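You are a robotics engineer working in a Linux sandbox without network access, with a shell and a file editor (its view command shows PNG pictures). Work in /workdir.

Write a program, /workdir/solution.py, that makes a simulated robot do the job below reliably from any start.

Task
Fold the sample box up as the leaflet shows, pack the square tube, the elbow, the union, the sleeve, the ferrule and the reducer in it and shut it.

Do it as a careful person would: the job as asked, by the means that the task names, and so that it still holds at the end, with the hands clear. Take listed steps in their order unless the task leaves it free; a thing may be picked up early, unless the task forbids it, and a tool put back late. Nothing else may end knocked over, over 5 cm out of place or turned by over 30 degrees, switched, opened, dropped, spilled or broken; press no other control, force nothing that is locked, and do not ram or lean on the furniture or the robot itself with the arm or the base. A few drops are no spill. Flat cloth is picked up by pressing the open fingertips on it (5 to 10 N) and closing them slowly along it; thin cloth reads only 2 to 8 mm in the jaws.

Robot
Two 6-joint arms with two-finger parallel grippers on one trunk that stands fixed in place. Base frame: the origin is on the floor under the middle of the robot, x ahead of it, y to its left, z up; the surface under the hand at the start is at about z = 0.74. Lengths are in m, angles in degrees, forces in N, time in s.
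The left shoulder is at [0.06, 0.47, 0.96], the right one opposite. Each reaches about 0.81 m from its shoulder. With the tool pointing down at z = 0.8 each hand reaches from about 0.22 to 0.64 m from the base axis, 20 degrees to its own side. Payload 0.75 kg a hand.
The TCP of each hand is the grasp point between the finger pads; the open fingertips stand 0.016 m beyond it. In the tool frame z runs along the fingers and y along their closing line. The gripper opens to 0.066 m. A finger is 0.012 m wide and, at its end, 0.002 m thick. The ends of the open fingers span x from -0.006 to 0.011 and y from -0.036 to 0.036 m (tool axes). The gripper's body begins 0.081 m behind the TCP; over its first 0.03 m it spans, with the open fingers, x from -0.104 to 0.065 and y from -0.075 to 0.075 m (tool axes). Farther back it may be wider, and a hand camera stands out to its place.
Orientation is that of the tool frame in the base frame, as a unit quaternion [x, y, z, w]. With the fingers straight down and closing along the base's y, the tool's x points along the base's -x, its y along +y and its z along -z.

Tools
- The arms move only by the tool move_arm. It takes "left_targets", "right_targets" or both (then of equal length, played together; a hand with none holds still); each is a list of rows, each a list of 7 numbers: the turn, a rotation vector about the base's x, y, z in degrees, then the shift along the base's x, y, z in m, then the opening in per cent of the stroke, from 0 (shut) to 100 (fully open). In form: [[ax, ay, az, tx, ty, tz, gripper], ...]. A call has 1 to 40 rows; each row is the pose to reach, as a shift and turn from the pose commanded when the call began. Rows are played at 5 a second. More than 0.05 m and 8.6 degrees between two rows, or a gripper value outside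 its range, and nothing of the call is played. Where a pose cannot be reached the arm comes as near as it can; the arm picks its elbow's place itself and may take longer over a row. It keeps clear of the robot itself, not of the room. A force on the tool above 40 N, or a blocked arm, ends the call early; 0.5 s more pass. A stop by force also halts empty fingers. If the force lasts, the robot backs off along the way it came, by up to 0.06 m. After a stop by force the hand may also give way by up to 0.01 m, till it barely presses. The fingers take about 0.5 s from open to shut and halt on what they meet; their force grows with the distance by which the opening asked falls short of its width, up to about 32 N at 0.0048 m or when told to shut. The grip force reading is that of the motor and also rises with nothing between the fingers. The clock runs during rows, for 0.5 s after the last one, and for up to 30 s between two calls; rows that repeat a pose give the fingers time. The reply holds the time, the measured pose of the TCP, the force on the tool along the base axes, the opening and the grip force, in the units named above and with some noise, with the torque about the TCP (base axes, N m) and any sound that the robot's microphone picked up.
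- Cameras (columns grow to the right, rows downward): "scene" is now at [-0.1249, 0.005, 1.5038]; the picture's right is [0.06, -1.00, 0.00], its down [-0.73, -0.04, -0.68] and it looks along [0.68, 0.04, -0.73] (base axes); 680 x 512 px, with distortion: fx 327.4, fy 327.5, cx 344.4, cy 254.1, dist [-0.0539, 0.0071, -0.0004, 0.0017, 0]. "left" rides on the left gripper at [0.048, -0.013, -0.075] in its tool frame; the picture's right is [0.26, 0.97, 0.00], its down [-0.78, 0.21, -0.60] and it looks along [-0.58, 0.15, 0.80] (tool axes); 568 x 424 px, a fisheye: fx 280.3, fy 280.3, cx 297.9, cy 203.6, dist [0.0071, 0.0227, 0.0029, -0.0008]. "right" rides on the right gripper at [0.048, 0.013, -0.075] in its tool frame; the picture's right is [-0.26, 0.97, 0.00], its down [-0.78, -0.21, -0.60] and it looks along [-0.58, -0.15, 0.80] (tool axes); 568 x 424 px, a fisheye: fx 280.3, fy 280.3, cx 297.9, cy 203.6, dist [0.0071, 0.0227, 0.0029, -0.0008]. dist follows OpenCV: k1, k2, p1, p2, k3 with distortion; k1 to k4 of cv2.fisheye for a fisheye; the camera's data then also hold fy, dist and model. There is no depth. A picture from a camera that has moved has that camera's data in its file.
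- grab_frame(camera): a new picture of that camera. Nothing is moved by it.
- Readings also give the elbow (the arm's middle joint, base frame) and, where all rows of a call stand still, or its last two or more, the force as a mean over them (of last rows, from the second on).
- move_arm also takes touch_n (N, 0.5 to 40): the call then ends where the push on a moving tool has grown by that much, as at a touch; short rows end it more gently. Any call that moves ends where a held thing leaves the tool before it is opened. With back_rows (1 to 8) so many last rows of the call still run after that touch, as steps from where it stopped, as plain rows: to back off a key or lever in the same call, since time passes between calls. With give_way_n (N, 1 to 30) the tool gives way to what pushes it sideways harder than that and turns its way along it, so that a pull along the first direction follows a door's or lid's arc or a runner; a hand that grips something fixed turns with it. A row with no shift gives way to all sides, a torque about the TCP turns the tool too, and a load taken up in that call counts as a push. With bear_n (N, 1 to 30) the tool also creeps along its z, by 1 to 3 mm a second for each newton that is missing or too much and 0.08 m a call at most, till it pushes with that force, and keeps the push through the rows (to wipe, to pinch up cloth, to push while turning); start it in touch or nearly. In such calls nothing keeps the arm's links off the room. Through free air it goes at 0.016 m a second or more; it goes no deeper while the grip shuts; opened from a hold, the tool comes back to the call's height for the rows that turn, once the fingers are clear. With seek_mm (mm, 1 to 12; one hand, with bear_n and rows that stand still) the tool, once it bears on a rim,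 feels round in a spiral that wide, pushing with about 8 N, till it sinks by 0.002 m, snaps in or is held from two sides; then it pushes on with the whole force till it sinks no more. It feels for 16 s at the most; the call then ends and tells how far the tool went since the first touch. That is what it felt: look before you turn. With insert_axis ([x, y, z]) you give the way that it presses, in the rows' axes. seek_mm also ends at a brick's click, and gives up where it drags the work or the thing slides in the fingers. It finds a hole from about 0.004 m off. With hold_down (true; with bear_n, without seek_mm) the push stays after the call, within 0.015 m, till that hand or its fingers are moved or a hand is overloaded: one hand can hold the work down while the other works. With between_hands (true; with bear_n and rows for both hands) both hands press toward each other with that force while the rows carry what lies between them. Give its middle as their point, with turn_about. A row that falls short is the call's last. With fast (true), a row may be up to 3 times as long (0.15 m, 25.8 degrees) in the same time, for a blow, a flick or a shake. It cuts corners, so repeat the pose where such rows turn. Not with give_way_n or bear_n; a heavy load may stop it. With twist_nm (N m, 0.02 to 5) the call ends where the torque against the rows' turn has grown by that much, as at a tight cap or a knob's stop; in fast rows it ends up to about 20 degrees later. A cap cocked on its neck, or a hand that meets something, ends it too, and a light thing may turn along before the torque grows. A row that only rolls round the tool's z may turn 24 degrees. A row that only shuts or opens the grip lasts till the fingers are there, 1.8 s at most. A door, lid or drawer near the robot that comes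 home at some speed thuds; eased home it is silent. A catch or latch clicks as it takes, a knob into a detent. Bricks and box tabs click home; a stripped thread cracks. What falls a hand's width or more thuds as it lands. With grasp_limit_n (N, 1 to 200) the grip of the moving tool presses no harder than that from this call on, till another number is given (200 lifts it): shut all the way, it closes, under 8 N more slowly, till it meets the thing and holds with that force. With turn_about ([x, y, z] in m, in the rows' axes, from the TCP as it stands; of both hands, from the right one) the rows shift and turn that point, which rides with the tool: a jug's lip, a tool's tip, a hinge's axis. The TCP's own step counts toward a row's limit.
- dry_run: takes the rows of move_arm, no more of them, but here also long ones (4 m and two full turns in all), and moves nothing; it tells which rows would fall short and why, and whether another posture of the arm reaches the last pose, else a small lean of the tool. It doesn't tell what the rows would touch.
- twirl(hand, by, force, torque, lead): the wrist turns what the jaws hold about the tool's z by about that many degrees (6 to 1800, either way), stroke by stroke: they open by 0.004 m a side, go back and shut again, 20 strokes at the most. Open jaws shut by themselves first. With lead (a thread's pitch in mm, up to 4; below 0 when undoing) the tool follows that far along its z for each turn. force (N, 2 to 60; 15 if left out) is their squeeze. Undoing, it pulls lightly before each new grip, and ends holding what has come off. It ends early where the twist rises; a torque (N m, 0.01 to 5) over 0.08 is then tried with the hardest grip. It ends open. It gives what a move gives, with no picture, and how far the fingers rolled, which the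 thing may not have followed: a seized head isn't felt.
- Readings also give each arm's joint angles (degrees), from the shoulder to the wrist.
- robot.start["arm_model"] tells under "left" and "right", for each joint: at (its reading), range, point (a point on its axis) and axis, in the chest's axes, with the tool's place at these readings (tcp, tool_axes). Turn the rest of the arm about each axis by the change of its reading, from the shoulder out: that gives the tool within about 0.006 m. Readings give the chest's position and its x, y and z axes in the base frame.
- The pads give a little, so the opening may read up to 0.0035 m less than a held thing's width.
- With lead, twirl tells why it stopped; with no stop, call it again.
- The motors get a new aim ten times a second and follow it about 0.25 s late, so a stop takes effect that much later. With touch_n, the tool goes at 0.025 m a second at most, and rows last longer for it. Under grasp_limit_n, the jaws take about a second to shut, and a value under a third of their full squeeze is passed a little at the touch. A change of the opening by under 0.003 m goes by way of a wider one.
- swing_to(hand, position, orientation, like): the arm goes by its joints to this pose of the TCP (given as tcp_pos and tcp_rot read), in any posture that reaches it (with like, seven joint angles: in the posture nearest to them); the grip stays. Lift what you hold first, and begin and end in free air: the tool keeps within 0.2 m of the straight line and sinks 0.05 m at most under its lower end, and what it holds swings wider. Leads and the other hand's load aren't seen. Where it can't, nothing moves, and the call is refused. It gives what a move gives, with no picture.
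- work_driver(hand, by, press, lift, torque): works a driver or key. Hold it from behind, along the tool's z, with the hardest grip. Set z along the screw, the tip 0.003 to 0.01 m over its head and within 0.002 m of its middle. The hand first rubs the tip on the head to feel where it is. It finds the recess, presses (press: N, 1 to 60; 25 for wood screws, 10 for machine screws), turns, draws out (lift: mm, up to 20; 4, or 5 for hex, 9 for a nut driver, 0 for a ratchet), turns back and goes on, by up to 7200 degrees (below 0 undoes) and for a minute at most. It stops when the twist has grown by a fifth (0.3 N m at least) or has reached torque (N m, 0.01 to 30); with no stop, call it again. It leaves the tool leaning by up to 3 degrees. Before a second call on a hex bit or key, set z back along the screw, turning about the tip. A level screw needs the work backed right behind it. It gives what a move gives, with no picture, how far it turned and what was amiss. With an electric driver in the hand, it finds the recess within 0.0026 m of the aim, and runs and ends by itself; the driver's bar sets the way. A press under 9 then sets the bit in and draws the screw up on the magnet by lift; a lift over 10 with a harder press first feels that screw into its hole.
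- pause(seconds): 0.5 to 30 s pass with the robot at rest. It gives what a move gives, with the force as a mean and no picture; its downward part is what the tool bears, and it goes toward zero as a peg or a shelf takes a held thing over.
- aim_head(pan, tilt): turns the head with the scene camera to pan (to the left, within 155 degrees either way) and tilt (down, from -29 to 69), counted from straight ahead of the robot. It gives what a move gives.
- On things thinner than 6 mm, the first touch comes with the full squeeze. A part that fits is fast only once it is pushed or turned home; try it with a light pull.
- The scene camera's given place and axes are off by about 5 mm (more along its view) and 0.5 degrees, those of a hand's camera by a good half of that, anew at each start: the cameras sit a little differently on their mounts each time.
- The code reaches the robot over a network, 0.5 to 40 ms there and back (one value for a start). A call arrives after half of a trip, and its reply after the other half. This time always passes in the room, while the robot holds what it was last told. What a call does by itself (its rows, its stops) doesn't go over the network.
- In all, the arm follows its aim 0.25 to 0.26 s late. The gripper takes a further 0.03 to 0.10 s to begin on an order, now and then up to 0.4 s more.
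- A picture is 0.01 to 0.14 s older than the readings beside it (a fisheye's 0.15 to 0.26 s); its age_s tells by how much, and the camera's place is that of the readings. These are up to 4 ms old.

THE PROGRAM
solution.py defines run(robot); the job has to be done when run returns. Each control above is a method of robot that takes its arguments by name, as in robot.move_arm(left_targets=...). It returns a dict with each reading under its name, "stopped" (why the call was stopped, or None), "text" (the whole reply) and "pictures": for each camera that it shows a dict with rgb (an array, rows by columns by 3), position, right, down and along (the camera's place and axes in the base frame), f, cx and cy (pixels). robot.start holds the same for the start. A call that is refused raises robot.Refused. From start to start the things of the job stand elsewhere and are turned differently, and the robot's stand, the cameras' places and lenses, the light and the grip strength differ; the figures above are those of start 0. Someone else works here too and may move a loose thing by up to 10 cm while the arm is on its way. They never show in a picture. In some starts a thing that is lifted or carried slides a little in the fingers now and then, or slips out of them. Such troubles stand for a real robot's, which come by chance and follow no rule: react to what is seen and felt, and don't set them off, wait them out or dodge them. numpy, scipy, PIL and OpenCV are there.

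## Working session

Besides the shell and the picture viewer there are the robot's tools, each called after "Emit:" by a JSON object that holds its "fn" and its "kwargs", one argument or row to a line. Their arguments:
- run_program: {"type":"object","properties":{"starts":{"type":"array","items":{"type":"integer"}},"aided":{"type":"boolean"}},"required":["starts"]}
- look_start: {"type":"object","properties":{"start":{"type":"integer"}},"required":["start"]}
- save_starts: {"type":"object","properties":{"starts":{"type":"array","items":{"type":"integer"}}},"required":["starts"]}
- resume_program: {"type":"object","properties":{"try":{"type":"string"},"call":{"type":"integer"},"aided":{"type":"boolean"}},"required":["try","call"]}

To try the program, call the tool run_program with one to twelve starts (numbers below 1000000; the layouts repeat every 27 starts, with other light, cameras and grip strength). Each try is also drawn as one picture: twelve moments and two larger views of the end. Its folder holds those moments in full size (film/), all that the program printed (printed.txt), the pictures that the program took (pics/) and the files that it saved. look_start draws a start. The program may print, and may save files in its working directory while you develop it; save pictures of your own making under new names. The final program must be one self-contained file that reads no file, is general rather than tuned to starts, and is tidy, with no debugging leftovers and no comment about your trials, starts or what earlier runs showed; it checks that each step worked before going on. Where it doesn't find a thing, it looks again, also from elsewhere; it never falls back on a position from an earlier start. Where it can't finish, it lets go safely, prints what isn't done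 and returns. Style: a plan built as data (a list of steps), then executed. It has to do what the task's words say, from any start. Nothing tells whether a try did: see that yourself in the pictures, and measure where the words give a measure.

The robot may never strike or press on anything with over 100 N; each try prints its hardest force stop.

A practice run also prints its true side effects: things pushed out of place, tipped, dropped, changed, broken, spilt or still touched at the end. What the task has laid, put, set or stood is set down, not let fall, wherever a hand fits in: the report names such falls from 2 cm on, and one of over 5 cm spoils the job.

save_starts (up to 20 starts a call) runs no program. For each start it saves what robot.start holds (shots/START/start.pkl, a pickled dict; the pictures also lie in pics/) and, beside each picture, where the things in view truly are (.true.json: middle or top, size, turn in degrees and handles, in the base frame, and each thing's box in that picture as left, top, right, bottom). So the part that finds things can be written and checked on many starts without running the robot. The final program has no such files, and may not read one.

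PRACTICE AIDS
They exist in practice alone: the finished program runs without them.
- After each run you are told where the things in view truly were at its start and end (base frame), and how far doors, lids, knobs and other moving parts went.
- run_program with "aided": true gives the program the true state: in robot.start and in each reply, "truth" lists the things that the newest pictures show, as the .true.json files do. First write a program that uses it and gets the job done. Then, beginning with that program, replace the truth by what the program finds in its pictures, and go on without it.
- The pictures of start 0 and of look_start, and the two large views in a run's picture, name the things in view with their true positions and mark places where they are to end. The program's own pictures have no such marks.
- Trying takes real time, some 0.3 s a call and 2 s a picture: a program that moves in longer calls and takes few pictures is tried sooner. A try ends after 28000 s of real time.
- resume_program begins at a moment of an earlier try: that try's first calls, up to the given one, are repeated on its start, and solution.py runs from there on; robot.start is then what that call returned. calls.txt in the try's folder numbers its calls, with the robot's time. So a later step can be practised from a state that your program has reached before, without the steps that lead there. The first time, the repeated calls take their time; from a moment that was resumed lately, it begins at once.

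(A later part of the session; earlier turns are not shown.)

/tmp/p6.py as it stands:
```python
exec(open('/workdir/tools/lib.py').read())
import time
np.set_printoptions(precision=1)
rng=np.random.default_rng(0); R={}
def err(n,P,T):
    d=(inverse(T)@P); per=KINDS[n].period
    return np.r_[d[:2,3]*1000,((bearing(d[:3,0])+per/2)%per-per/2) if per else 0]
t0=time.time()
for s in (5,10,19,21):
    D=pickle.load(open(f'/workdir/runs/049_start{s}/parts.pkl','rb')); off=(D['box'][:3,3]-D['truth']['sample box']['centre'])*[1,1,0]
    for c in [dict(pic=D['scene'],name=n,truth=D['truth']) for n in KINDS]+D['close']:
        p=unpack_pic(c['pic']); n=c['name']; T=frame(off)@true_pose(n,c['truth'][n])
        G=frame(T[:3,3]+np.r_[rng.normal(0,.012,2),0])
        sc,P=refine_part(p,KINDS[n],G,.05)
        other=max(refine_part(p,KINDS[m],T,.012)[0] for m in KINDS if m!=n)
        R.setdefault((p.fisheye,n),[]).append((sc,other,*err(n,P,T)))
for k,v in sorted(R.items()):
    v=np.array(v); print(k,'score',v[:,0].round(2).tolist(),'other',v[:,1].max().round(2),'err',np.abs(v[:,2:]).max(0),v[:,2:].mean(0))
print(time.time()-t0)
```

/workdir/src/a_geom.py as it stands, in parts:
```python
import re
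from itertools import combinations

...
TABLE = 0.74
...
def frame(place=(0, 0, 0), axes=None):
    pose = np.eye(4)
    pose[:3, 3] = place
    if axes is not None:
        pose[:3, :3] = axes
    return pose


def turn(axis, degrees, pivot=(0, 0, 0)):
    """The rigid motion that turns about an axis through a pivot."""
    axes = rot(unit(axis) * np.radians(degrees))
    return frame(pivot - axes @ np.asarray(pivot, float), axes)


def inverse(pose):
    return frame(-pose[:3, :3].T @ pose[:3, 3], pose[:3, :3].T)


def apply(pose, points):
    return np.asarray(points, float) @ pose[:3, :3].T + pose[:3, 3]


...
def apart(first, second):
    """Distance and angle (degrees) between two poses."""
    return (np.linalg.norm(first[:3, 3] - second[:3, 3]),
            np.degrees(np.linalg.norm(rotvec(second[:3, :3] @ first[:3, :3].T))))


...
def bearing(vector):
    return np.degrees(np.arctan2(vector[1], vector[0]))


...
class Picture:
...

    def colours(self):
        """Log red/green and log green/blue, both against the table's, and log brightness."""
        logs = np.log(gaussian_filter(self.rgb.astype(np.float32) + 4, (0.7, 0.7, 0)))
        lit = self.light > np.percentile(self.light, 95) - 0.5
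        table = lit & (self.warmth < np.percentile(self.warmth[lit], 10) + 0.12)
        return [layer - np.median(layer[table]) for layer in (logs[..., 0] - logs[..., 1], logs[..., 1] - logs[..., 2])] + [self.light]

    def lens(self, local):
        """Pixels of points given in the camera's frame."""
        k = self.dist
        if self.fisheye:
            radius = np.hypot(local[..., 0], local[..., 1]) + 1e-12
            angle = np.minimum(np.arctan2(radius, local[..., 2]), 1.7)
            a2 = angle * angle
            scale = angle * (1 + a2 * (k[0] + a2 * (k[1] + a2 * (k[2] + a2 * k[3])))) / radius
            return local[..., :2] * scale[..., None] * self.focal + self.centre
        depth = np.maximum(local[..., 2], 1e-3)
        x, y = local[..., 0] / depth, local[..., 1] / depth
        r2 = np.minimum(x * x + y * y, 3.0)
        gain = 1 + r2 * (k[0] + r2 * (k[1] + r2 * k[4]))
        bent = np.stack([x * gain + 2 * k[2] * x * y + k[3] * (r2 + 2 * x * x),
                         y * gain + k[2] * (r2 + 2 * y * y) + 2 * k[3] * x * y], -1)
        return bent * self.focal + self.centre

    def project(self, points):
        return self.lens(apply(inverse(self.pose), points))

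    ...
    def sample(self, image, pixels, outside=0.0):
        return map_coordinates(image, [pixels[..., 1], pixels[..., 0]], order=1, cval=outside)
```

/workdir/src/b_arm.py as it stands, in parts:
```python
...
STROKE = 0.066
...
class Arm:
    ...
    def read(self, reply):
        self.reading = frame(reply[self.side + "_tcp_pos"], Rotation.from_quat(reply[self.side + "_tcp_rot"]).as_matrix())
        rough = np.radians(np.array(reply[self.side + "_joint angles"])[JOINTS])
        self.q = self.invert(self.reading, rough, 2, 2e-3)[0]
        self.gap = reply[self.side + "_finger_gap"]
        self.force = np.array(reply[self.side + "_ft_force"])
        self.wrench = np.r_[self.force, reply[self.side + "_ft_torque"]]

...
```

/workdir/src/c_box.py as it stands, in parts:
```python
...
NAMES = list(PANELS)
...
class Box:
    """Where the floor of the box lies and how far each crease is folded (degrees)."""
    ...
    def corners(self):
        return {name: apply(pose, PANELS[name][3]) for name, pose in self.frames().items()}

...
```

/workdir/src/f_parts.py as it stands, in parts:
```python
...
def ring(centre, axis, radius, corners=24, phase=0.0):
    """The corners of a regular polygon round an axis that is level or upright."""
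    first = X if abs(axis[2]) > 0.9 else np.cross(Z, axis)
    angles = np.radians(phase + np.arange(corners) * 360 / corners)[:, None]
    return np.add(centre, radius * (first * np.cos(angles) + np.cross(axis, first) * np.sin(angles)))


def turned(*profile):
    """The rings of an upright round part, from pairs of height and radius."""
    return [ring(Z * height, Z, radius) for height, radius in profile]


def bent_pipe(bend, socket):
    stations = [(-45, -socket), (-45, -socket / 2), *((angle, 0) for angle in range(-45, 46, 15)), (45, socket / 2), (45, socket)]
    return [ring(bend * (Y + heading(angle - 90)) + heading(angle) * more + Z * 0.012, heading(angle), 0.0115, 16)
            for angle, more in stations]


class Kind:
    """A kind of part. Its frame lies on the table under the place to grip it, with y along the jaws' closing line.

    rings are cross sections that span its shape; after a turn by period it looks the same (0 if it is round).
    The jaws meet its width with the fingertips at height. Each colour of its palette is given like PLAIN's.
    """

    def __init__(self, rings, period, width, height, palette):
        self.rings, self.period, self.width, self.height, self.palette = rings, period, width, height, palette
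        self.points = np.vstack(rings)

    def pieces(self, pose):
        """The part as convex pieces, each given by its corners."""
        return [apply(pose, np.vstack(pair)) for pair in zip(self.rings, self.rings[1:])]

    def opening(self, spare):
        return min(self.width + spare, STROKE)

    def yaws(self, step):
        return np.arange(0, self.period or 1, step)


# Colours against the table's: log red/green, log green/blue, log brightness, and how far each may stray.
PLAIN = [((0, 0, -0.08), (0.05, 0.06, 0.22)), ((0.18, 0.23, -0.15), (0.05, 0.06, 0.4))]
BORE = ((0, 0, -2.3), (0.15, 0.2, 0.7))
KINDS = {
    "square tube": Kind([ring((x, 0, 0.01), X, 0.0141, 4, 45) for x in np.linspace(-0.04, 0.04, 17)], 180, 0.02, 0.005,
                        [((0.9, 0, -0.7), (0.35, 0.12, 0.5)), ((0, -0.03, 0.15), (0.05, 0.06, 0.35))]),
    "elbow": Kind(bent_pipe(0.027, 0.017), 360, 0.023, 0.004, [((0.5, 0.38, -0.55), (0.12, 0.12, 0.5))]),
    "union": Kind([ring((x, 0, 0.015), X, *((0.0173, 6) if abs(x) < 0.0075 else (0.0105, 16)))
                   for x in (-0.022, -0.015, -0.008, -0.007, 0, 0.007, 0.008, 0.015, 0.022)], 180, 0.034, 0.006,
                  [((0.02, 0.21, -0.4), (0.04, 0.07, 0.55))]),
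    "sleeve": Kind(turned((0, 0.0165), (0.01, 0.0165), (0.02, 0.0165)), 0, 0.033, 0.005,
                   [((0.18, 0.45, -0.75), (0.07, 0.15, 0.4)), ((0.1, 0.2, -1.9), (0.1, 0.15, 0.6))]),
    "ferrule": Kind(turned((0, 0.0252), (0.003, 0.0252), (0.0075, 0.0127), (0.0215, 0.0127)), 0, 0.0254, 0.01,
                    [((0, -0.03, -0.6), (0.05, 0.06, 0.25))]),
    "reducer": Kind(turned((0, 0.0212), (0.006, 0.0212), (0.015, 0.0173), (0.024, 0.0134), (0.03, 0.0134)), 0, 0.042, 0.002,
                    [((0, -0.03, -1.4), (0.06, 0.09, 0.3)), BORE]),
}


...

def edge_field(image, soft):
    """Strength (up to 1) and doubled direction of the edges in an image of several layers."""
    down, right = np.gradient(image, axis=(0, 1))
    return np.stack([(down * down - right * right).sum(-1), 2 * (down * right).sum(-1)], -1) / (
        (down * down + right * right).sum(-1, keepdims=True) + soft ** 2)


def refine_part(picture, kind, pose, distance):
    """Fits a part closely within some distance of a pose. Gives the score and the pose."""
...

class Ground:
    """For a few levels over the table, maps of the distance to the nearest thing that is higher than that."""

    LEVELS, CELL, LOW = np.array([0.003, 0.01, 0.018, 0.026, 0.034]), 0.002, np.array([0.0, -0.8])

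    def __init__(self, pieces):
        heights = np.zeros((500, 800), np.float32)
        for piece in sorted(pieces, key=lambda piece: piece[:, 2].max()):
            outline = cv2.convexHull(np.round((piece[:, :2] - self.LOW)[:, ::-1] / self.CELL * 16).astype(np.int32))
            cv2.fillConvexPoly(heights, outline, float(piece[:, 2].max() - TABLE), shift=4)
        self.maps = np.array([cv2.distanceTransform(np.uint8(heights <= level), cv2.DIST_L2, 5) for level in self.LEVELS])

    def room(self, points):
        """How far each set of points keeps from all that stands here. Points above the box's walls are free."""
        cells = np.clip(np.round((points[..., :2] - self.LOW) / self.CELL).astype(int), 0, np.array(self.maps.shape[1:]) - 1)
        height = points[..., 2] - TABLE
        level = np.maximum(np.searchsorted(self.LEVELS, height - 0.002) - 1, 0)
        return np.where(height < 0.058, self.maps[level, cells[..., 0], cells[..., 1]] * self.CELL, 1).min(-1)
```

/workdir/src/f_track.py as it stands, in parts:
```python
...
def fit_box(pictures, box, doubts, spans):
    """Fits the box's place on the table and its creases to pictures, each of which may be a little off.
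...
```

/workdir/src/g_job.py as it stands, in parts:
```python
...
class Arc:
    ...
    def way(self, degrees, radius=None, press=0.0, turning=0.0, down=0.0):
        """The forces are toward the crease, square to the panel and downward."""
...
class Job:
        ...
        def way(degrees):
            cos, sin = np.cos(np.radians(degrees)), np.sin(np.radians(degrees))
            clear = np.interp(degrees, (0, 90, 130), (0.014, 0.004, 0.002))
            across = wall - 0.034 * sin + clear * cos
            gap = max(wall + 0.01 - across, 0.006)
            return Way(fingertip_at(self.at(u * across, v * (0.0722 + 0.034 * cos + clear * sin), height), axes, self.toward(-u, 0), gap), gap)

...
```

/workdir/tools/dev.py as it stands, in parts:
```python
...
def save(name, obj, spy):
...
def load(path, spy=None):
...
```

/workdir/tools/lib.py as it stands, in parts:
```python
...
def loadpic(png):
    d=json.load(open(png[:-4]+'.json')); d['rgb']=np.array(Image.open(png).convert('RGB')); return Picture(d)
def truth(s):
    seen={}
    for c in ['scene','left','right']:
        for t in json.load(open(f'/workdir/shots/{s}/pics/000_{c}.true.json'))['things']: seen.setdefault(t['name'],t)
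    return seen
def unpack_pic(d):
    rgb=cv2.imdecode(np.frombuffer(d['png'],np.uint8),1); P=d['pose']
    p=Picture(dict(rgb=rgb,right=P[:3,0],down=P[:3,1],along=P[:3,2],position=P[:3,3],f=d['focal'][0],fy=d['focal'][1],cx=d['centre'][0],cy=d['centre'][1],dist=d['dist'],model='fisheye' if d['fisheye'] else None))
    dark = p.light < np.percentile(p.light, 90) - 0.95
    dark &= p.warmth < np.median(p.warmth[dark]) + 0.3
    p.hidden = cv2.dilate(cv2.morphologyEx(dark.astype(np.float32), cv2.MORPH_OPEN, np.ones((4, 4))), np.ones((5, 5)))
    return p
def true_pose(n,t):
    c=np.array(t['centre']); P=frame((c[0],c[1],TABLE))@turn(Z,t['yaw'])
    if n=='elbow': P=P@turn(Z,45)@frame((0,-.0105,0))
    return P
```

View /tmp/a.png

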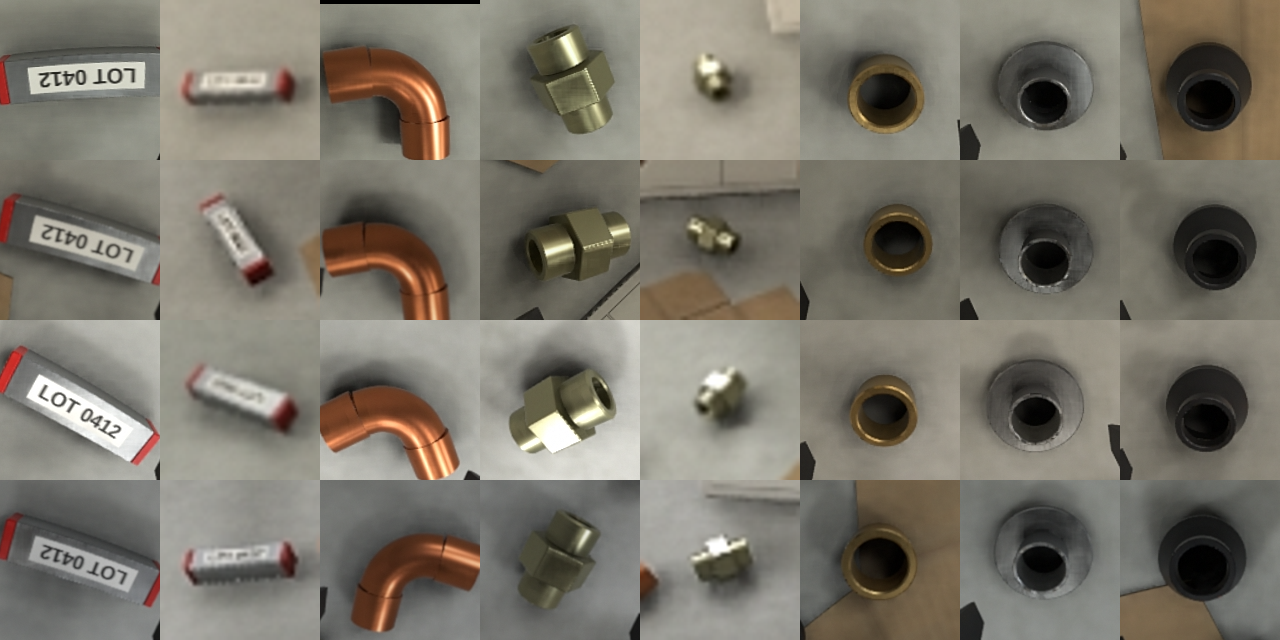

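```bash
cd /workdir && cat > /tmp/t3.py <<'E'
exec(open('/workdir/tools/lib.py').read())
np.set_printoptions(precision=2)
for s in (5,10,19,21):
    D=pickle.load(open(f'/workdir/runs/049_start{s}/parts.pkl','rb')); p=unpack_pic(D['scene'])
    xs=np.arange(.32,.19,-.004); ys=np.arange(-.55,.55,.01)
    P=np.stack(np.broadcast_arrays(xs[None,:],ys[:,None],TABLE),-1); L=p.sample(p.light,p.project(P))
    d=np.median(L[:,:-1]-L[:,1:],0); print(s,'near',[(round(x-.002,3),round(v,2)) for x,v in zip(xs,d) if abs(v)>.04])
    for sg in (1,-1):
        ys=sg*np.arange(.5,.76,.004); xs=np.arange(.32,.55,.01)
        P=np.stack(np.broadcast_arrays(xs[:,None],ys[None,:],TABLE),-1); L=p.sample(p.light,p.project(P))
        d=np.median(L[:,:-1]-L[:,1:],0); print('  ',[(round(y+.002*sg,3),round(v,2)) for y,v in zip(ys,d) if abs(v)>.04])
E
python3 /tmp/t3.py | sed 's/np.float..//g'
```

```text
5 near [((0.242), (0.09)), ((0.238), (0.1)), ((0.234), (0.19)), ((0.23), (0.1)), ((0.226), (0.08)), ((0.222), (0.06))]
   [((0.674), (0.11)), ((0.678), (0.34)), ((0.682), (0.26)), ((0.686), (0.09))]
   [((-0.57), (0.05)), ((-0.574), (0.18)), ((-0.578), (0.22)), ((-0.582), (0.06))]
10 near [((0.246), (0.12)), ((0.242), (0.13)), ((0.238), (0.05)), ((0.234), (0.05)), ((0.23), (0.11)), ((0.226), (0.15))]
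   [((0.53), (0.05)), ((0.534), (0.37)), ((0.538), (0.25)), ((0.706), (0.27)), ((0.71), (0.58)), ((0.714), (0.23)), ((0.73), (-0.21)), ((0.734), (-0.18)), ((0.754), (-0.11))]
   [((-0.714), (0.06)), ((-0.718), (0.11))]
19 near [((0.298), (0.08)), ((0.294), (0.23)), ((0.29), (0.06)), ((0.226), (0.07))]
   [((0.67), (0.07)), ((0.674), (0.33)), ((0.678), (0.28))]
   [((-0.578), (0.11)), ((-0.582), (0.19)), ((-0.586), (0.04))]
21 near [((0.242), (0.17)), ((0.238), (0.46)), ((0.234), (0.11)), ((0.226), (0.18)), ((0.222), (0.08))]
   [((0.622), (0.07)), ((0.626), (0.39)), ((0.63), (0.25))]
   [((-0.622), (0.05)), ((-0.626), (0.22)), ((-0.63), (0.12))]
```

```bash
cd /workdir && python3 - <<'E'
import re
s=open('src/f_parts.py').read()
a=s.index('class Kind:'); b=s.index('def edge_field')
new='''class Kind:
    """A kind of part. Its frame lies on the table under the place to grip it, with y along the jaws' closing line.

    rings are cross sections that span its shape; after a turn by period it looks the same (0 if it is round).
    The jaws meet its width with the fingertips at height. Each colour of its palette is given like PLAIN's.
    It shows the colour of its mark on each of the marked sets of rings.
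    """

    def __init__(self, rings, period, width, height, palette, mark=None, marked=()):
        self.rings, self.period, self.width, self.height, self.palette = rings, period, width, height, palette
        self.points, self.mark, self.marked = np.vstack(rings), mark or palette[0], marked

    def pieces(self, pose):
        """The part as convex pieces, each given by its corners."""
        return [apply(pose, np.vstack(pair)) for pair in zip(self.rings, self.rings[1:])]

    def opening(self, spare):
        return min(self.width + spare, STROKE)

    def yaws(self, step):
        return np.arange(0, self.period or 1, step)


def square(x):
    return ring((x, 0, 0.01), X, 0.0141, 4, 45)


# Colours against the table's: log red/green, log green/blue, log brightness, and how far each may stray.
PLAIN = [((0, 0, -0.08), (0.05, 0.06, 0.22)), ((0.18, 0.23, -0.15), (0.05, 0.06, 0.4))]
BORE = ((0.03, 0.05, -2.3), (0.2, 0.25, 0.8))
KINDS = {
    "square tube": Kind([square(x) for x in np.linspace(-0.04, 0.04, 17)], 180, 0.02, 0.005,
                        [((0.9, 0, -0.7), (0.4, 0.15, 0.6)), ((0, -0.03, 0.25), (0.06, 0.06, 0.3)), ((0, -0.04, -0.6), (0.06, 0.06, 0.35))],
                        None, [np.vstack([square(x), square(x * 0.88)]) for x in (-0.04, 0.04)]),
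    "elbow": Kind(bent_pipe(0.027, 0.017), 360, 0.023, 0.004, [((0.5, 0.38, -0.55), (0.14, 0.14, 0.6))]),
    "union": Kind([ring((x, 0, 0.015), X, *((0.0173, 6) if abs(x) < 0.0075 else (0.0105, 16)))
                   for x in (-0.022, -0.015, -0.008, -0.007, 0, 0.007, 0.008, 0.015, 0.022)], 180, 0.034, 0.006,
                  [((0.02, 0.21, -0.5), (0.05, 0.08, 0.6)), ((0, 0.05, 0.45), (0.05, 0.08, 0.2))]),
    "sleeve": Kind(turned((0, 0.0165), (0.01, 0.0165), (0.02, 0.0165)), 0, 0.033, 0.005,
                   [((0.18, 0.45, -0.75), (0.07, 0.15, 0.4)), ((0.1, 0.25, -1.8), (0.1, 0.15, 0.6))]),
    "ferrule": Kind(turned((0, 0.0252), (0.003, 0.0252), (0.0075, 0.0127), (0.0215, 0.0127)), 0, 0.0254, 0.01,
                    [((0, -0.03, -0.6), (0.05, 0.06, 0.3))], BORE, turned((0.0215, 0.008))),
    "reducer": Kind(turned((0, 0.0212), (0.006, 0.0212), (0.015, 0.0173), (0.024, 0.0134), (0.03, 0.0134)), 0, 0.042, 0.002,
                    [((0, -0.03, -1.4), (0.06, 0.09, 0.3)), ((0, 0, -2.3), (0.15, 0.2, 0.7))]),
}


def find_table(picture):
    """The corners of the table's top as far as the arms work on it: the near right one and the far left one."""
    def edge(first, way, length, beside, otherwise):
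        steps = np.arange(0, length, 0.004)
        places = np.array([*first, TABLE]) + steps[:, None] * way + np.linspace(-1, 1, 61)[:, None, None] * beside
        light = picture.sample(picture.light, picture.project(places))
        drops = np.flatnonzero(np.median(light[:, :-2] - light[:, 2:], 0) > 0.12)
        return np.abs(first @ way[:2] + steps[drops[0] + 1]) if len(drops) else otherwise

    return np.array([(edge((0.36, 0), -X, 0.16, 0.5 * Y, 0.22), -edge((0.45, -0.45), -Y, 0.33, 0.12 * X, 0.6)),
                     (0.8, edge((0.45, 0.45), Y, 0.33, 0.12 * X, 0.6))])


class TopView:
    """A square of a picture laid out as seen from above, with its colours taken against those of the table."""

    def __init__(self, picture, centre, half, cell, height=0.01):
        self.eye, self.cell, self.level = picture.pose[:3, 3], cell, TABLE + height
        steps = np.arange(-int(half / cell), int(half / cell) + 1) * cell
        self.places = np.stack(np.broadcast_arrays(centre[0] + steps[:, None], centre[1] + steps, self.level), -1)
        pixels = picture.project(self.places)
        self.colours = np.stack([picture.sample(layer, pixels) for layer in picture.colours], -1).astype(np.float32)
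        self.colours[..., 2] -= cv2.resize(median_filter(cv2.resize(self.colours[..., 2], None, fx=cell / 0.01, fy=cell / 0.01), 13),
                                           self.colours.shape[:2])
        self.edges = edge_field(self.colours * np.float32([2, 2, 1]), 0.05)

    def likeness(self, palette):
        return np.max([np.exp(-0.5 * (((self.colours - colour) / stray) ** 2).sum(-1)) for colour, stray in palette], 0)

    def template(self, kind, pose):
        """The part's area less its surroundings, its marks and the edges that it shows."""
        reach = int(0.058 / self.cell)

        def shadow(pieces):
            mask = np.zeros((2 * reach + 1,) * 2, np.uint8)
            for piece in pieces:
                sight = piece - self.eye
                spots = (self.eye + sight * ((self.level - self.eye[2]) / sight[:, 2:]) - pose[:3, 3]) / self.cell + reach
                cv2.fillConvexPoly(mask, cv2.convexHull(np.round(spots[:, 1::-1] * 16).astype(np.int32)), 1, shift=4)
            return gaussian_filter(mask.astype(np.float32), 0.8)

        area = shadow(kind.pieces(pose))
        rim = gaussian_filter(area, 0.005 / self.cell) * (1 - area)
        marks = shadow([apply(pose, piece) for piece in kind.marked]) if kind.marked else area
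        edges = edge_field(area[..., None], 0.3) + (0 if kind.period else edge_field(shadow([apply(pose, kind.rings[-1])])[..., None], 0.3))
        return np.dstack([0.8 * area / area.sum() - 0.6 * rim / rim.sum(), 0.4 * (marks / marks.sum() - rim / rim.sum()),
                          0.6 * edges / np.linalg.norm(edges, axis=2).sum()])

    def match(self, kind, yaws, allowed):
        """The score and pose of the best fit of a part, among these turns and the allowed places."""
        image = np.dstack([self.likeness(kind.palette) - self.likeness(PLAIN), self.likeness([kind.mark]), self.edges]).astype(np.float32)
        middle, best = self.places[len(image) // 2, len(image) // 2] * (1, 1, 0) + Z * TABLE, (-np.inf, None)
        for yaw in yaws:
            template = self.template(kind, frame(middle) @ turn(Z, yaw)).astype(np.float32)
            scores = cv2.matchTemplate(cv2.copyMakeBorder(image, *[len(template) // 2] * 4, cv2.BORDER_REPLICATE), template, cv2.TM_CCORR)
            scores = np.where(allowed, scores, -9)
            spot = np.unravel_index(scores.argmax(), scores.shape)
            if scores[spot] > best[0]:
                best = (scores[spot], frame([*self.places[spot][:2], TABLE]) @ turn(Z, yaw))
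        return best

    def within(self, place, distance):
        return np.linalg.norm(self.places[..., :2] - place[:2], axis=2) < distance


'''
s=s[:a]+new+s[b:]
s=s.replace('''class Ground:''','''def search_table(picture, names, table):
    """Looks for parts all over the table. Gives the score and the pose of each, no two of them in one place."""
    halves = [TopView(picture, (0.5, y), 0.4, 0.003) for y in (-0.36, 0.36)]
    sights = []
    for view in halves:
        for name in names:
            allowed = ((view.places[..., :2] > table[0] + 0.008) & (view.places[..., :2] < table[1] - 0.008)).all(2)
            for _ in range(2):
                score, pose = view.match(KINDS[name], KINDS[name].yaws(30), allowed)
                allowed = allowed & ~view.within(pose[:3, 3], 0.04)
                if score > 0:
                    sights.append((*refine_part(picture, KINDS[name], pose, 0.012), name))
    found = {}
    for score, pose, name in sorted(sights, key=lambda sight: -sight[0]):
        if name not in found and all(apart(pose, other)[0] > 0.035 for _, other in found.values()):
            found[name] = (score, pose)
    return found


class Ground:''')
open('src/f_parts.py','w').write(s)
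s=open('src/a_geom.py').read()
s=s.replace('from itertools import combinations','from functools import cached_property\nfrom itertools import combinations').replace('    def colours(self):','    @cached_property\n    def colours(self):')
open('src/a_geom.py','w').write(s)
E
cat > /tmp/t4.py <<'E'
exec(open('/workdir/tools/lib.py').read())
import time
np.set_printoptions(precision=3)
def err(n,P,T):
    d=(inverse(T)@P); per=KINDS[n].period
    return np.hypot(*d[:2,3])*1000,((bearing(d[:3,0])+per/2)%per-per/2) if per else 0
cases=[]
for s in (5,10,19,21):
    D=pickle.load(open(f'/workdir/runs/049_start{s}/parts.pkl','rb')); cases.append((f'p{s}',unpack_pic(D['scene']),D['truth']))
for s in range(27): cases.append((s,loadpic(f'/workdir/shots/{s}/pics/000_scene.png'),{t['name']:t for t in json.load(open(f'/workdir/shots/{s}/pics/000_scene.true.json'))['things']}))
t0=time.time()
for s,p,tr in cases:
    tab=find_table(p); f=search_table(p,KINDS,tab); line=f'{s} {tab[0]} {tab[1,1]:.3f}'
    for n in KINDS:
        if n not in f: line+=' | none'; continue
        e=err(n,f[n][1],true_pose(n,tr[n])) if n in tr else (-1,0)
        line+=f' | {f[n][0]:.2f} {e[0]:.0f} {e[1]:.0f}'+('!!' if e[0]>25 else '')
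    print(line)
print(time.time()-t0)
E
python3 /tmp/t4.py;  python3 /tmp/p6.py
```

```text
p5 [ 0.244 -0.57 ] 0.674 | 0.74 6 -0 | 1.17 6 -5 | 0.99 7 5 | 0.98 8 0 | 1.10 8 0 | 1.02 6 0
p10 [ 0.244 -0.714] 0.530 | 0.75 5 -0 | 1.00 8 3 | 0.84 8 3 | 1.06 10 0 | 1.15 9 0 | 1.48 9 0
p19 [ 0.296 -0.578] 0.670 | 0.84 2 2 | 1.06 6 1 | 0.88 2 -2 | 1.10 8 0 | 1.19 7 0 | 1.51 8 0
p21 [ 0.244 -0.622] 0.622 | 0.76 2 -0 | 1.09 3 -3 | 0.97 3 -2 | 0.97 2 0 | 1.19 2 0 | 1.42 2 0
0 [ 0.244 -0.626] 0.610 | 0.61 12 -0 | 0.98 7 -8 | 0.91 10 -1 | 0.95 3 0 | 0.88 5 0 | 1.30 3 0
1 [ 0.22 -0.57] 0.650 | 0.52 479 -18!! | 1.14 15 -2 | 1.01 23 0 | 1.24 5 0 | 1.23 13 0 | 1.52 10 0
2 [ 0.3   -0.694] 0.586 | 0.77 23 -6 | 1.18 22 -1 | 0.55 52 -6!! | 1.15 21 0 | 1.11 19 0 | 1.49 22 0
3 [ 0.22 -0.57] 0.662 | 0.42 558 23!! | 0.97 8 3 | 0.61 706 -49!! | 0.94 11 0 | 0.70 164 0!! | 0.42 625 0!!
4 [ 0.24  -0.618] 0.638 | 0.65 9 -4 | 1.10 14 -4 | 0.99 8 -1 | 0.67 25 0 | 0.78 10 0 | 1.45 10 0
5 [ 0.248 -0.574] 0.674 | 0.55 660 87!! | 1.18 10 -2 | 0.36 107 -25!! | 0.75 4 0 | 0.56 155 0!! | 0.27 623 0!!
6 [ 0.224 -0.522] 0.730 | 0.41 6 1 | 0.95 5 1 | 0.50 29 -43!! | 0.99 3 0 | 0.43 1 0 | 0.67 1 0
7 [ 0.22  -0.622] 0.610 | 0.63 14 -0 | 1.08 11 1 | 0.86 19 4 | 0.97 12 0 | 1.09 9 0 | 1.47 11 0
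8 [ 0.232 -0.622] 0.630 | 0.74 7 0 | 1.15 13 3 | 0.87 9 -4 | 1.19 6 0 | 1.12 6 0 | 0.89 165 0!!
9 [ 0.248 -0.618] 0.630 | 0.38 349 -42!! | 1.06 8 -4 | 0.45 658 -12!! | 0.80 6 0 | 0.42 8 0 | 0.63 5 0
10 [ 0.244 -0.73 ] 0.534 | 0.56 9 -0 | 0.94 11 -0 | 0.36 358 -45!! | 0.80 4 0 | 0.58 1 0 | 0.94 0 0
11 [ 0.252 -0.526] 0.714 | 0.56 4 -1 | 1.17 6 -2 | 1.08 7 2 | 1.11 12 0 | 0.98 13 0 | 0.90 11 0
12 [ 0.304 -0.578] 0.674 | 0.77 11 1 | 1.16 13 2 | 0.52 738 -79!! | 1.08 15 0 | 1.11 12 0 | 1.42 12 0
13 [ 0.224 -0.6  ] 0.574 | 0.80 2 2 | 1.01 6 -1 | 1.22 2 2 | 0.92 2 0 | 1.17 3 0 | 1.50 3 0
14 [ 0.236 -0.666] 0.574 | 0.51 535 -57!! | 1.13 8 -2 | 1.17 10 -1 | 0.86 18 0 | 1.07 10 0 | 1.49 13 0
15 [ 0.236 -0.622] 0.630 | 0.59 200 25!! | 1.10 11 -4 | 1.12 11 2 | 1.14 9 0 | 1.05 9 0 | 1.03 8 0
16 [ 0.244 -0.622] 0.622 | 0.77 2 -0 | 1.03 2 -0 | 1.15 2 2 | 1.07 2 0 | 1.11 3 0 | 1.43 3 0
17 [ 0.232 -0.574] 0.678 | 0.67 9 1 | 1.07 15 -0 | 0.67 11 -9 | 1.10 8 0 | 1.19 9 0 | 1.43 9 0
18 [ 0.256 -0.678] 0.578 | 0.92 12 1 | 1.15 18 3 | 0.99 12 -0 | 1.12 18 0 | 1.22 14 0 | 1.39 17 0
19 [ 0.288 -0.574] 0.654 | 0.86 16 2 | 1.02 16 1 | 0.57 198 82!! | 1.06 8 0 | 1.03 3 0 | 1.51 3 0
20 [ 0.24  -0.626] 0.610 | 0.71 9 -2 | 1.27 7 -5 | 1.26 11 2 | 1.12 6 0 | 1.14 7 0 | 1.51 6 0
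21 [ 0.24 -0.63] 0.614 | 0.72 11 3 | 1.04 6 -3 | 0.92 11 4 | 0.98 6 0 | 1.17 8 0 | 1.46 7 0
22 [ 0.248 -0.63 ] 0.626 | 0.64 3 -2 | 1.13 7 -5 | 0.59 128 14!! | 1.08 2 0 | 0.80 5 0 | 0.93 5 0
23 [ 0.224 -0.518] 0.722 | 0.70 1 1 | 1.05 2 -1 | 1.03 2 -1 | 0.91 10 0 | 0.83 4 0 | 1.35 6 0
24 [ 0.24 -0.63] 0.614 | 0.42 11 -1 | 1.05 7 -2 | 0.42 748 11!! | 0.92 8 0 | 0.33 391 0!! | 0.72 7 0
25 [ 0.24  -0.622] 0.622 | 0.40 565 22!! | 1.16 10 -2 | 0.44 119 -26!! | 0.99 4 0 | 0.66 198 0!! | 0.26 762 0!!
26 [ 0.26  -0.678] 0.582 | 0.39 505 -44!! | 1.05 23 1 | 0.41 434 81!! | 0.92 15 0 | 0.46 11 0 | 0.76 15 0
169.41902780532837
(False, 'elbow') score [1.17, 1.0, 1.06, 1.09] other 0.41 err [3.6 4.6 5. ] [-1.9  1.9 -2.5]
(False, 'ferrule') score [1.1, 1.15, 1.18, 1.19] other 0.69 err [5.8 3.2 0. ] [ 2.9 -1.2  0. ]
(False, 'reducer') score [1.02, 1.47, 1.52, 1.43] other 1.01 err [3.2 4.6 0. ] [0.5 0.  0. ]
(False, 'sleeve') score [0.99, 1.06, 1.1, 0.97] other 0.58 err [4.9 4.1 0. ] [-2.   1.7  0. ]
(False, 'square tube') score [0.75, 0.75, 0.84, 0.76] other 0.36 err [3.3 8.7 2. ] [ 1.4 -2.   0.5]
(False, 'union') score [0.99, 0.85, 0.88, 0.97] other 0.56 err [ 5.5  3.3 11. ] [-0.7  2.2  1.7]
(True, 'elbow') score [1.49, 1.42, 1.42, 1.37, 1.52, 1.41, 1.45, 1.46] other 0.47 err [4.3 2.6 4. ] [0.1 0.8 2. ]
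(True, 'ferrule') score [1.09, 1.15, 1.31, 1.04, 1.22, 1.12, 1.36, 1.02] other 0.89 err [5.5 2.4 0. ] [ 1.5 -1.1  0. ]
(True, 'reducer') score [1.19, 1.2, 1.51, 1.52, 1.46, 1.45, 1.33, 1.38] other 1.08 err [3.9 4.  0. ] [-0.5  0.7  0. ]
(True, 'sleeve') score [1.26, 1.23, 1.3, 1.3, 1.25, 1.29, 1.0, 1.14] other 0.84 err [2.3 4.6 0. ] [0.  0.9 0. ]
(True, 'square tube') score [1.02, 0.83, 0.81, 0.87, 0.85, 0.92, 0.87, 0.81] other 0.51 err [3.5 7.2 2. ] [ 1.  -2.   0.5]
(True, 'union') score [1.53, 1.5, 1.32, 1.35, 1.44, 1.28, 1.57, 1.63] other 0.56 err [3.9 2.8 2. ] [-0.2  0.6  1. ]
67.42107701301575
```

```bash
cd /workdir && cat > /tmp/t5.py <<'E'
exec(open('/workdir/tools/lib.py').read())
ims=[np.array(Image.open(f'shots/{s}/pics/000_scene.png').convert('RGB'))[90:400,40:640] for s in (24,25,6,9,3,15)]
Image.fromarray(np.vstack([np.hstack(ims[i:i+2]) for i in (0,2,4)])).save('/tmp/a.png')
E
python3 /tmp/t5.py
```

```text
(no output)
```

View /tmp/a.png

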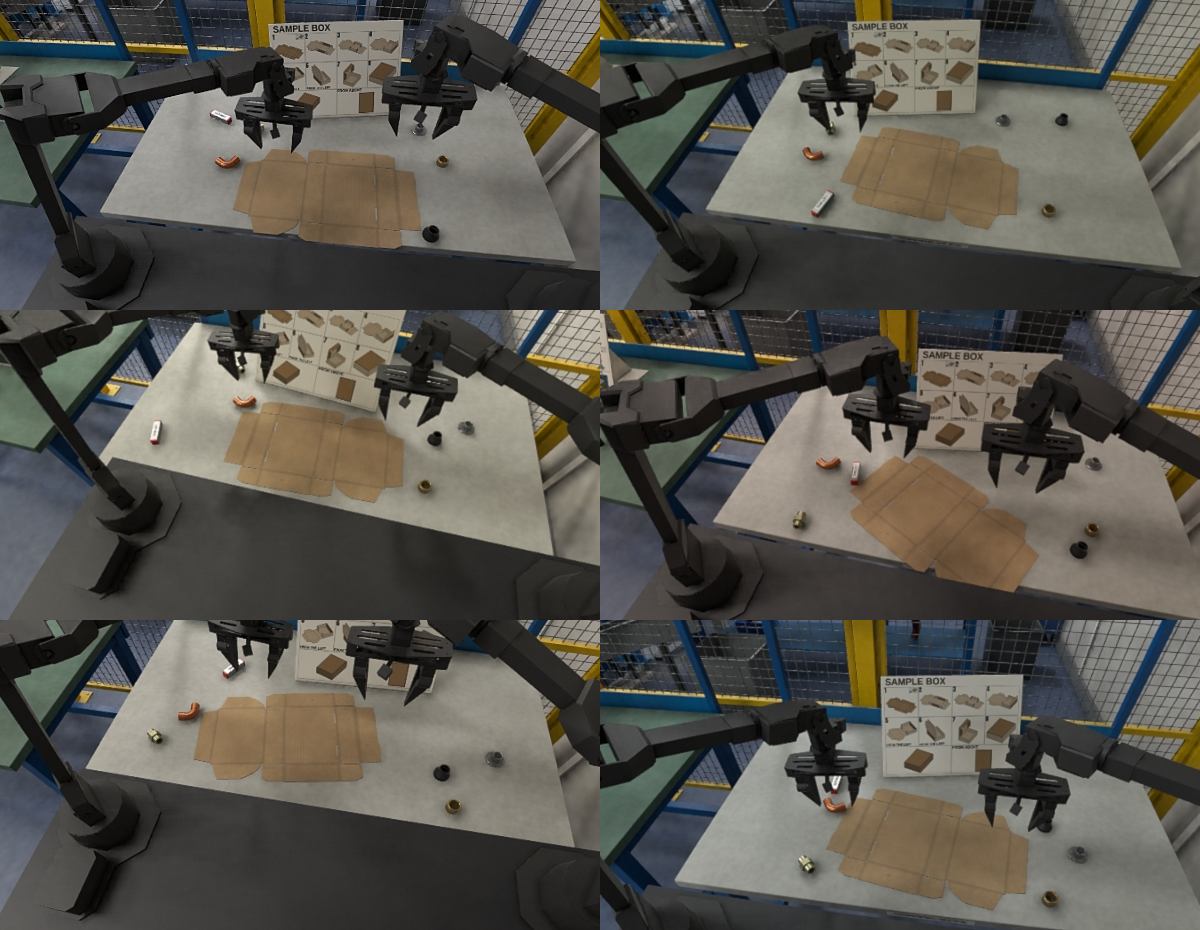

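```bash
cd /workdir && cat > /tmp/t5.py <<'E'
exec(open('/workdir/tools/lib.py').read())
np.set_printoptions(precision=2)
for s in (24,25,6,9,3,15,16):
    p=loadpic(f'shots/{s}/pics/000_scene.png'); v=TopView(p,(.45,.0),.5,.01); c=v.colours[40:60,5:15].reshape(-1,3); print(s,np.median(c,0),np.median(v.colours[40:60,85:95].reshape(-1,3),0))
E
python3 /tmp/t5.py
python3 - <<'E'
s=open('/workdir/src/a_geom.py').read()
a=s.index('        logs = np.log(gaussian'); b=s.index('    def lens(')
s=s[:a]+'''        logs = np.log(gaussian_filter(self.rgb.astype(np.float32) + 4, (0.7, 0.7, 0)))
        pixels = self.project(np.stack(np.broadcast_arrays(np.arange(0.3, 0.68, 0.008)[:, None], np.arange(-0.52, 0.52, 0.008), TABLE), -1))
        light, warmth = self.sample(self.light, pixels), self.sample(self.warmth, pixels)
        lit = light > np.percentile(light[light > 0], 90) - 0.5
        table = pixels[lit & (warmth < np.percentile(warmth[lit], 15) + 0.12)]
        return [layer - np.median(self.sample(layer, table)) for layer in (logs[..., 0] - logs[..., 1], logs[..., 1] - logs[..., 2])] + [self.light]

'''+s[b:]
open('/workdir/src/a_geom.py','w').write(s)
E
python3 /tmp/t5.py; python3 /tmp/t4.py | grep '!!'; python3 /tmp/p6.py | grep True
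```

```text
24 [ 0.09  0.2  -0.  ] [ 0.08  0.19 -0.  ]
25 [ 0.09  0.19 -0.  ] [ 0.08  0.18 -0.  ]
6 [ 0.08  0.2  -0.  ] [ 0.07  0.18 -0.  ]
9 [0.09 0.21 0.  ] [ 0.08  0.19 -0.01]
3 [ 0.07  0.2  -0.01] [0.11 0.21 0.01]
15 [ 0.    0.02 -0.01] [-0.    0.01 -0.  ]
16 [ 0.    0.02 -0.  ] [-0.01  0.01 -0.  ]
24 [ 0.    0.01 -0.  ] [-0.   -0.01 -0.  ]
25 [ 0.  0. -0.] [-0.01 -0.01 -0.  ]
6 [ 0.    0.01 -0.  ] [-0.   -0.01 -0.  ]
9 [0.01 0.01 0.  ] [-0.   -0.01 -0.01]
3 [ 0.    0.   -0.01] [0.04 0.02 0.01]
15 [ 0.    0.   -0.01] [-0.   -0.01 -0.  ]
16 [ 0.  0. -0.] [-0. -0. -0.]
1 [ 0.22 -0.57] 0.650 | 0.52 479 -18!! | 1.14 15 -2 | 1.02 23 0 | 1.23 5 0 | 1.23 13 0 | 1.51 10 0
2 [ 0.3   -0.694] 0.586 | 0.77 23 -6 | 1.18 22 -1 | 0.55 52 -6!! | 1.13 20 0 | 1.11 19 0 | 1.49 22 0
3 [ 0.22 -0.57] 0.662 | 0.51 597 -1!! | 1.18 6 -0 | 1.20 11 2 | 1.13 9 0 | 1.10 13 0 | 1.55 11 0
6 [ 0.224 -0.522] 0.730 | 0.75 6 -2 | 0.91 8 -2 | 0.66 131 -55!! | 1.07 4 0 | 1.18 1 0 | 1.52 1 0
9 [ 0.248 -0.618] 0.630 | 0.50 322 -84!! | 1.06 9 -4 | 1.18 6 0 | 1.04 7 0 | 1.13 5 0 | 1.47 5 0
12 [ 0.304 -0.578] 0.674 | 0.74 9 1 | 1.19 13 2 | 0.52 737 -82!! | 1.10 15 0 | 1.15 12 0 | 1.43 12 0
14 [ 0.236 -0.666] 0.574 | 0.53 535 -57!! | 1.13 8 -2 | 1.21 10 -1 | 0.86 17 0 | 1.11 10 0 | 1.51 13 0
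15 [ 0.236 -0.622] 0.630 | 0.59 200 25!! | 1.09 11 -1 | 1.12 11 2 | 1.13 9 0 | 1.08 9 0 | 1.02 8 0
19 [ 0.288 -0.574] 0.654 | 0.85 16 2 | 1.02 16 1 | 0.53 319 61!! | 1.06 8 0 | 1.07 3 0 | 1.53 3 0
24 [ 0.24 -0.63] 0.614 | 0.73 10 -1 | 1.16 6 -2 | 0.73 220 41!! | 1.15 8 0 | 0.87 10 0 | 1.47 9 0
(True, 'elbow') score [1.49, 1.42, 1.42, 1.37, 1.52, 1.41, 1.46, 1.47] other 0.47 err [4.3 2.6 4. ] [0.1 0.8 2. ]
(True, 'ferrule') score [1.1, 1.15, 1.31, 1.04, 1.2, 1.11, 1.36, 1.02] other 0.89 err [5.5 2.4 0. ] [ 1.5 -1.1  0. ]
(True, 'reducer') score [1.19, 1.21, 1.51, 1.53, 1.45, 1.45, 1.33, 1.37] other 1.08 err [3.9 4.  0. ] [-0.5  0.7  0. ]
(True, 'sleeve') score [1.25, 1.23, 1.3, 1.3, 1.26, 1.29, 1.0, 1.14] other 0.84 err [2.3 4.6 0. ] [0.  0.9 0. ]
(True, 'square tube') score [1.02, 0.83, 0.81, 0.87, 0.86, 0.92, 0.88, 0.82] other 0.51 err [3.5 7.2 2. ] [ 1.  -2.   0.5]
(True, 'union') score [1.54, 1.5, 1.2, 1.31, 1.44, 1.27, 1.56, 1.64] other 0.56 err [3.9 2.8 2. ] [-0.2  0.6  1. ]
```

```bash
cd /workdir && cat > /tmp/t5.py <<'E'
exec(open('/workdir/tools/lib.py').read())
np.set_printoptions(precision=2); row=[]
for s,n in ((9,'square tube'),(1,'square tube'),(14,'square tube'),(11,'square tube'),(2,'union'),(12,'union'),(19,'union'),(17,'union')):
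    p=loadpic(f'shots/{s}/pics/000_scene.png'); T=true_pose(n,truth(s)[n]); u,v=p.project(T[:3,3]+Z*.01); r=25
    row.append(np.array(Image.fromarray(p.rgb).crop((u-r,v-r,u+r,v+r)).resize((150,150),Image.BICUBIC)))
    print(s,n,refine_part(p,KINDS[n],T,.025)[0])
    if n=='square tube':
        V=TopView(p,T[:3,3],.07,.002); i=np.unravel_index(V.colours[...,0].argmax(),V.colours.shape[:2]); print(V.colours[i], np.percentile(V.colours[...,0],[90,97,98,99]))
Image.fromarray(np.hstack(row)).save('/tmp/a.png')
E
python3 /tmp/t5.py
```

```text
9 square tube 0.53855544
[ 1.24  0.14 -1.06] [0.18 0.29 0.43 0.68]
1 square tube 0.34965712
[0.45 0.04 0.4 ] [0.06 0.17 0.21 0.26]
14 square tube 0.35126385
[ 0.54  0.02 -0.32] [0.03 0.09 0.15 0.29]
11 square tube 0.5764076
[ 1.25  0.15 -1.01] [0.07 0.25 0.45 0.77]
2 union 0.32626602
12 union 0.4527352
19 union 0.3783887
17 union 0.66579574
```

View /tmp/a.png

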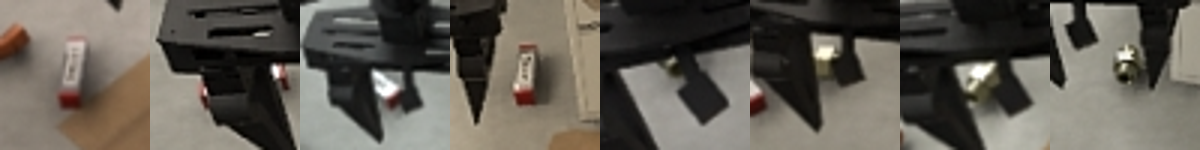

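```bash
cd /workdir && python3 - <<'E'
s=open('/workdir/src/f_parts.py').read()
s=s.replace("0.4 * (marks / marks.sum() - rim / rim.sum()),","0.4 * (len(kind.marked) or 1) * (marks / marks.sum() - rim / rim.sum()),")
s=s.replace("[((0.9, 0, -0.7), (0.4, 0.15, 0.6)),","[((0.85, 0.05, -0.7), (0.38, 0.14, 0.7)),")
open('/workdir/src/f_parts.py','w').write(s)
E
python3 /tmp/t4.py | cut -d'|' -f1,2 | awk '{printf "%s:%s/%s  ", $1,$(NF-2),$(NF-1)}'; echo; ls runs/*/view*.pkl | wc -l
cat > /tmp/v1.py <<'E'
exec(open('/workdir/tools/lib.py').read())
import time
np.set_printoptions(precision=1)
seen=set()
for f in sorted(glob.glob('runs/*/view*.pkl')):
    V=pickle.load(open(f,'rb')); key=(V['n'],len(V['pics'][0]['png']))
    pics=[unpack_pic(d) for d in V['pics']]; t0=time.time()
    b,r=fit_box(pics,Box(*V['guess']),dict.fromkeys(NAMES[1:],2.0)|V['doubts'],(24,16,10,6,3,2))
    d=apart(b.pose,V['fit'][0]); bad={n:(round(V['guess'][1][n]),round(a),round(V['truth'][n])) for n,a in b.angles.items() if n in V['truth'] and abs(a-V['truth'][n])>6}
    if bad or d[0]>.002 or d[1]>1 or r<.6: print(f[5:8],V['n'],f'{r:.2f} d{d[0]*1000:.0f} {d[1]:.1f} moved {apart(V["guess"][0],V["fit"][0])[0]*1000:.0f}',bad)
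print(time.time()-t0)
E
python3 /tmp/v1.py
```

```text
p5:0.86/6  p10:0.87/4  p19:0.91/2  p21:0.84/2  0:0.74/12  1:0.51/479  2:0.84/22  3:0.57/27  4:0.74/9  5:0.84/6  6:0.83/6  7:0.73/14  8:0.86/7  9:0.63/9  10:0.81/9  11:0.68/3  12:0.82/9  13:0.88/2  14:0.54/535  15:0.59/200  16:0.87/2  17:0.75/9  18:1.02/12  19:0.93/16  20:0.81/9  21:0.80/11  22:0.72/3  23:0.86/1  24:0.79/9  25:0.74/10  26:0.73/21  
85awk: cmd. line:1: (FILENAME=- FNR=32) fatal: attempt to access field -1
Traceback (most recent call last):
  File "/tmp/v1.py", line 6, in <module>
    V=pickle.load(open(f,'rb')); key=(V['n'],len(V['pics'][0]['png']))
                                      ~^^^^^
TypeError: list indices must be integers or slices, not str
```

```bash
cd /workdir && sed -i "s/V=pickle.load(open(f,'rb')); key=.*/V=pickle.load(open(f,'rb'))\n    if not isinstance(V,dict): continue/" /tmp/v1.py && python3 /tmp/v1.py
```

```text
028 122 0.79 d1 0.1 moved 2 {'front ear+': (90, 91, 1)}
028 135 0.79 d0 0.0 moved 6 {'front ear-': (89, 87, -2)}
028 164 0.78 d0 0.1 moved 2 {'inner': (43, 21, 8), 'back ear+': (80, 81, -1), 'back ear-': (84, 84, 2)}
028 196 0.72 d1 0.0 moved 1 {'front': (90, 96, 1), 'inner': (90, 91, 8)}
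030 172 0.85 d0 0.0 moved 15 {'inner': (8, 10, 3)}
030 212 0.44 d2 0.2 moved 4 {'front': (90, 90, 19), 'top': (90, 107, 63), 'inner': (90, 78, 2), 'side-': (81, 87, 79), 'front ear-': (90, 88, 81)}
031 170 0.86 d0 0.0 moved 9 {'inner': (8, 22, 3)}
032 169 0.84 d0 0.0 moved 8 {'inner': (4, 16, 3)}
033 210 0.74 d3 0.3 moved 3 {'top': (90, 111, 42), 'inner': (90, 88, 0)}
034 172 0.85 d0 0.0 moved 8 {'inner': (4, 16, 2)}
034 214 0.81 d0 0.0 moved 2 {'top': (90, 99, 93), 'inner': (90, 87, 72)}
035 214 0.62 d3 0.0 moved 3 {'front': (90, 108, 51), 'top': (90, 90, 68), 'inner': (90, 90, 42)}
036 211 0.82 d0 0.1 moved 1 {'top': (90, 95, 73), 'inner': (90, 92, 105)}
037 241 0.76 d0 0.0 moved 12 {'top': (85, 84, 74), 'inner': (103, 103, 50)}
038 203 0.81 d0 0.1 moved 0 {'top': (90, 89, 73), 'inner': (90, 99, 105)}
038 235 0.82 d0 0.0 moved 4 {'inner': (102, 102, 91)}
040 219 0.87 d0 0.0 moved 7 {'top': (86, 89, 74), 'inner': (92, 94, 104)}
041 219 0.85 d0 0.0 moved 7 {'top': (86, 89, 74), 'inner': (92, 95, 104)}
048 240 0.90 d0 0.0 moved 4 {'top': (72, 71, 90), 'inner': (103, 103, 90)}
050 240 0.89 d0 0.0 moved 4 {'top': (72, 70, 89), 'inner': (103, 103, 90)}
051 348 0.83 d1 0.0 moved 4 {'flap': (54, 49, 0)}
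051 402 0.60 d0 0.0 moved 8 {'inner': (89, 94, 82), 'lid': (0, 23, 0), 'flap': (1, 12, 1)}
052 348 0.83 d1 0.0 moved 4 {'flap': (54, 49, 0)}
052 434 0.27 d4 1.0 moved 13 {'flap': (36, 61, 26)}
053 348 0.84 d1 0.1 moved 4 {'flap': (54, 49, 0)}
053 451 0.27 d0 0.0 moved 11 {}
054 348 0.84 d1 0.0 moved 4 {'flap': (54, 49, 0)}
054 435 0.81 d0 0.1 moved 2 {'top': (88, 86, 92)}
056 585 0.51 d2 0.1 moved 6 {'back': (90, 97, 47), 'lid': (90, 81, 38), 'flap': (90, 83, 56)}
0.5298230648040771
```

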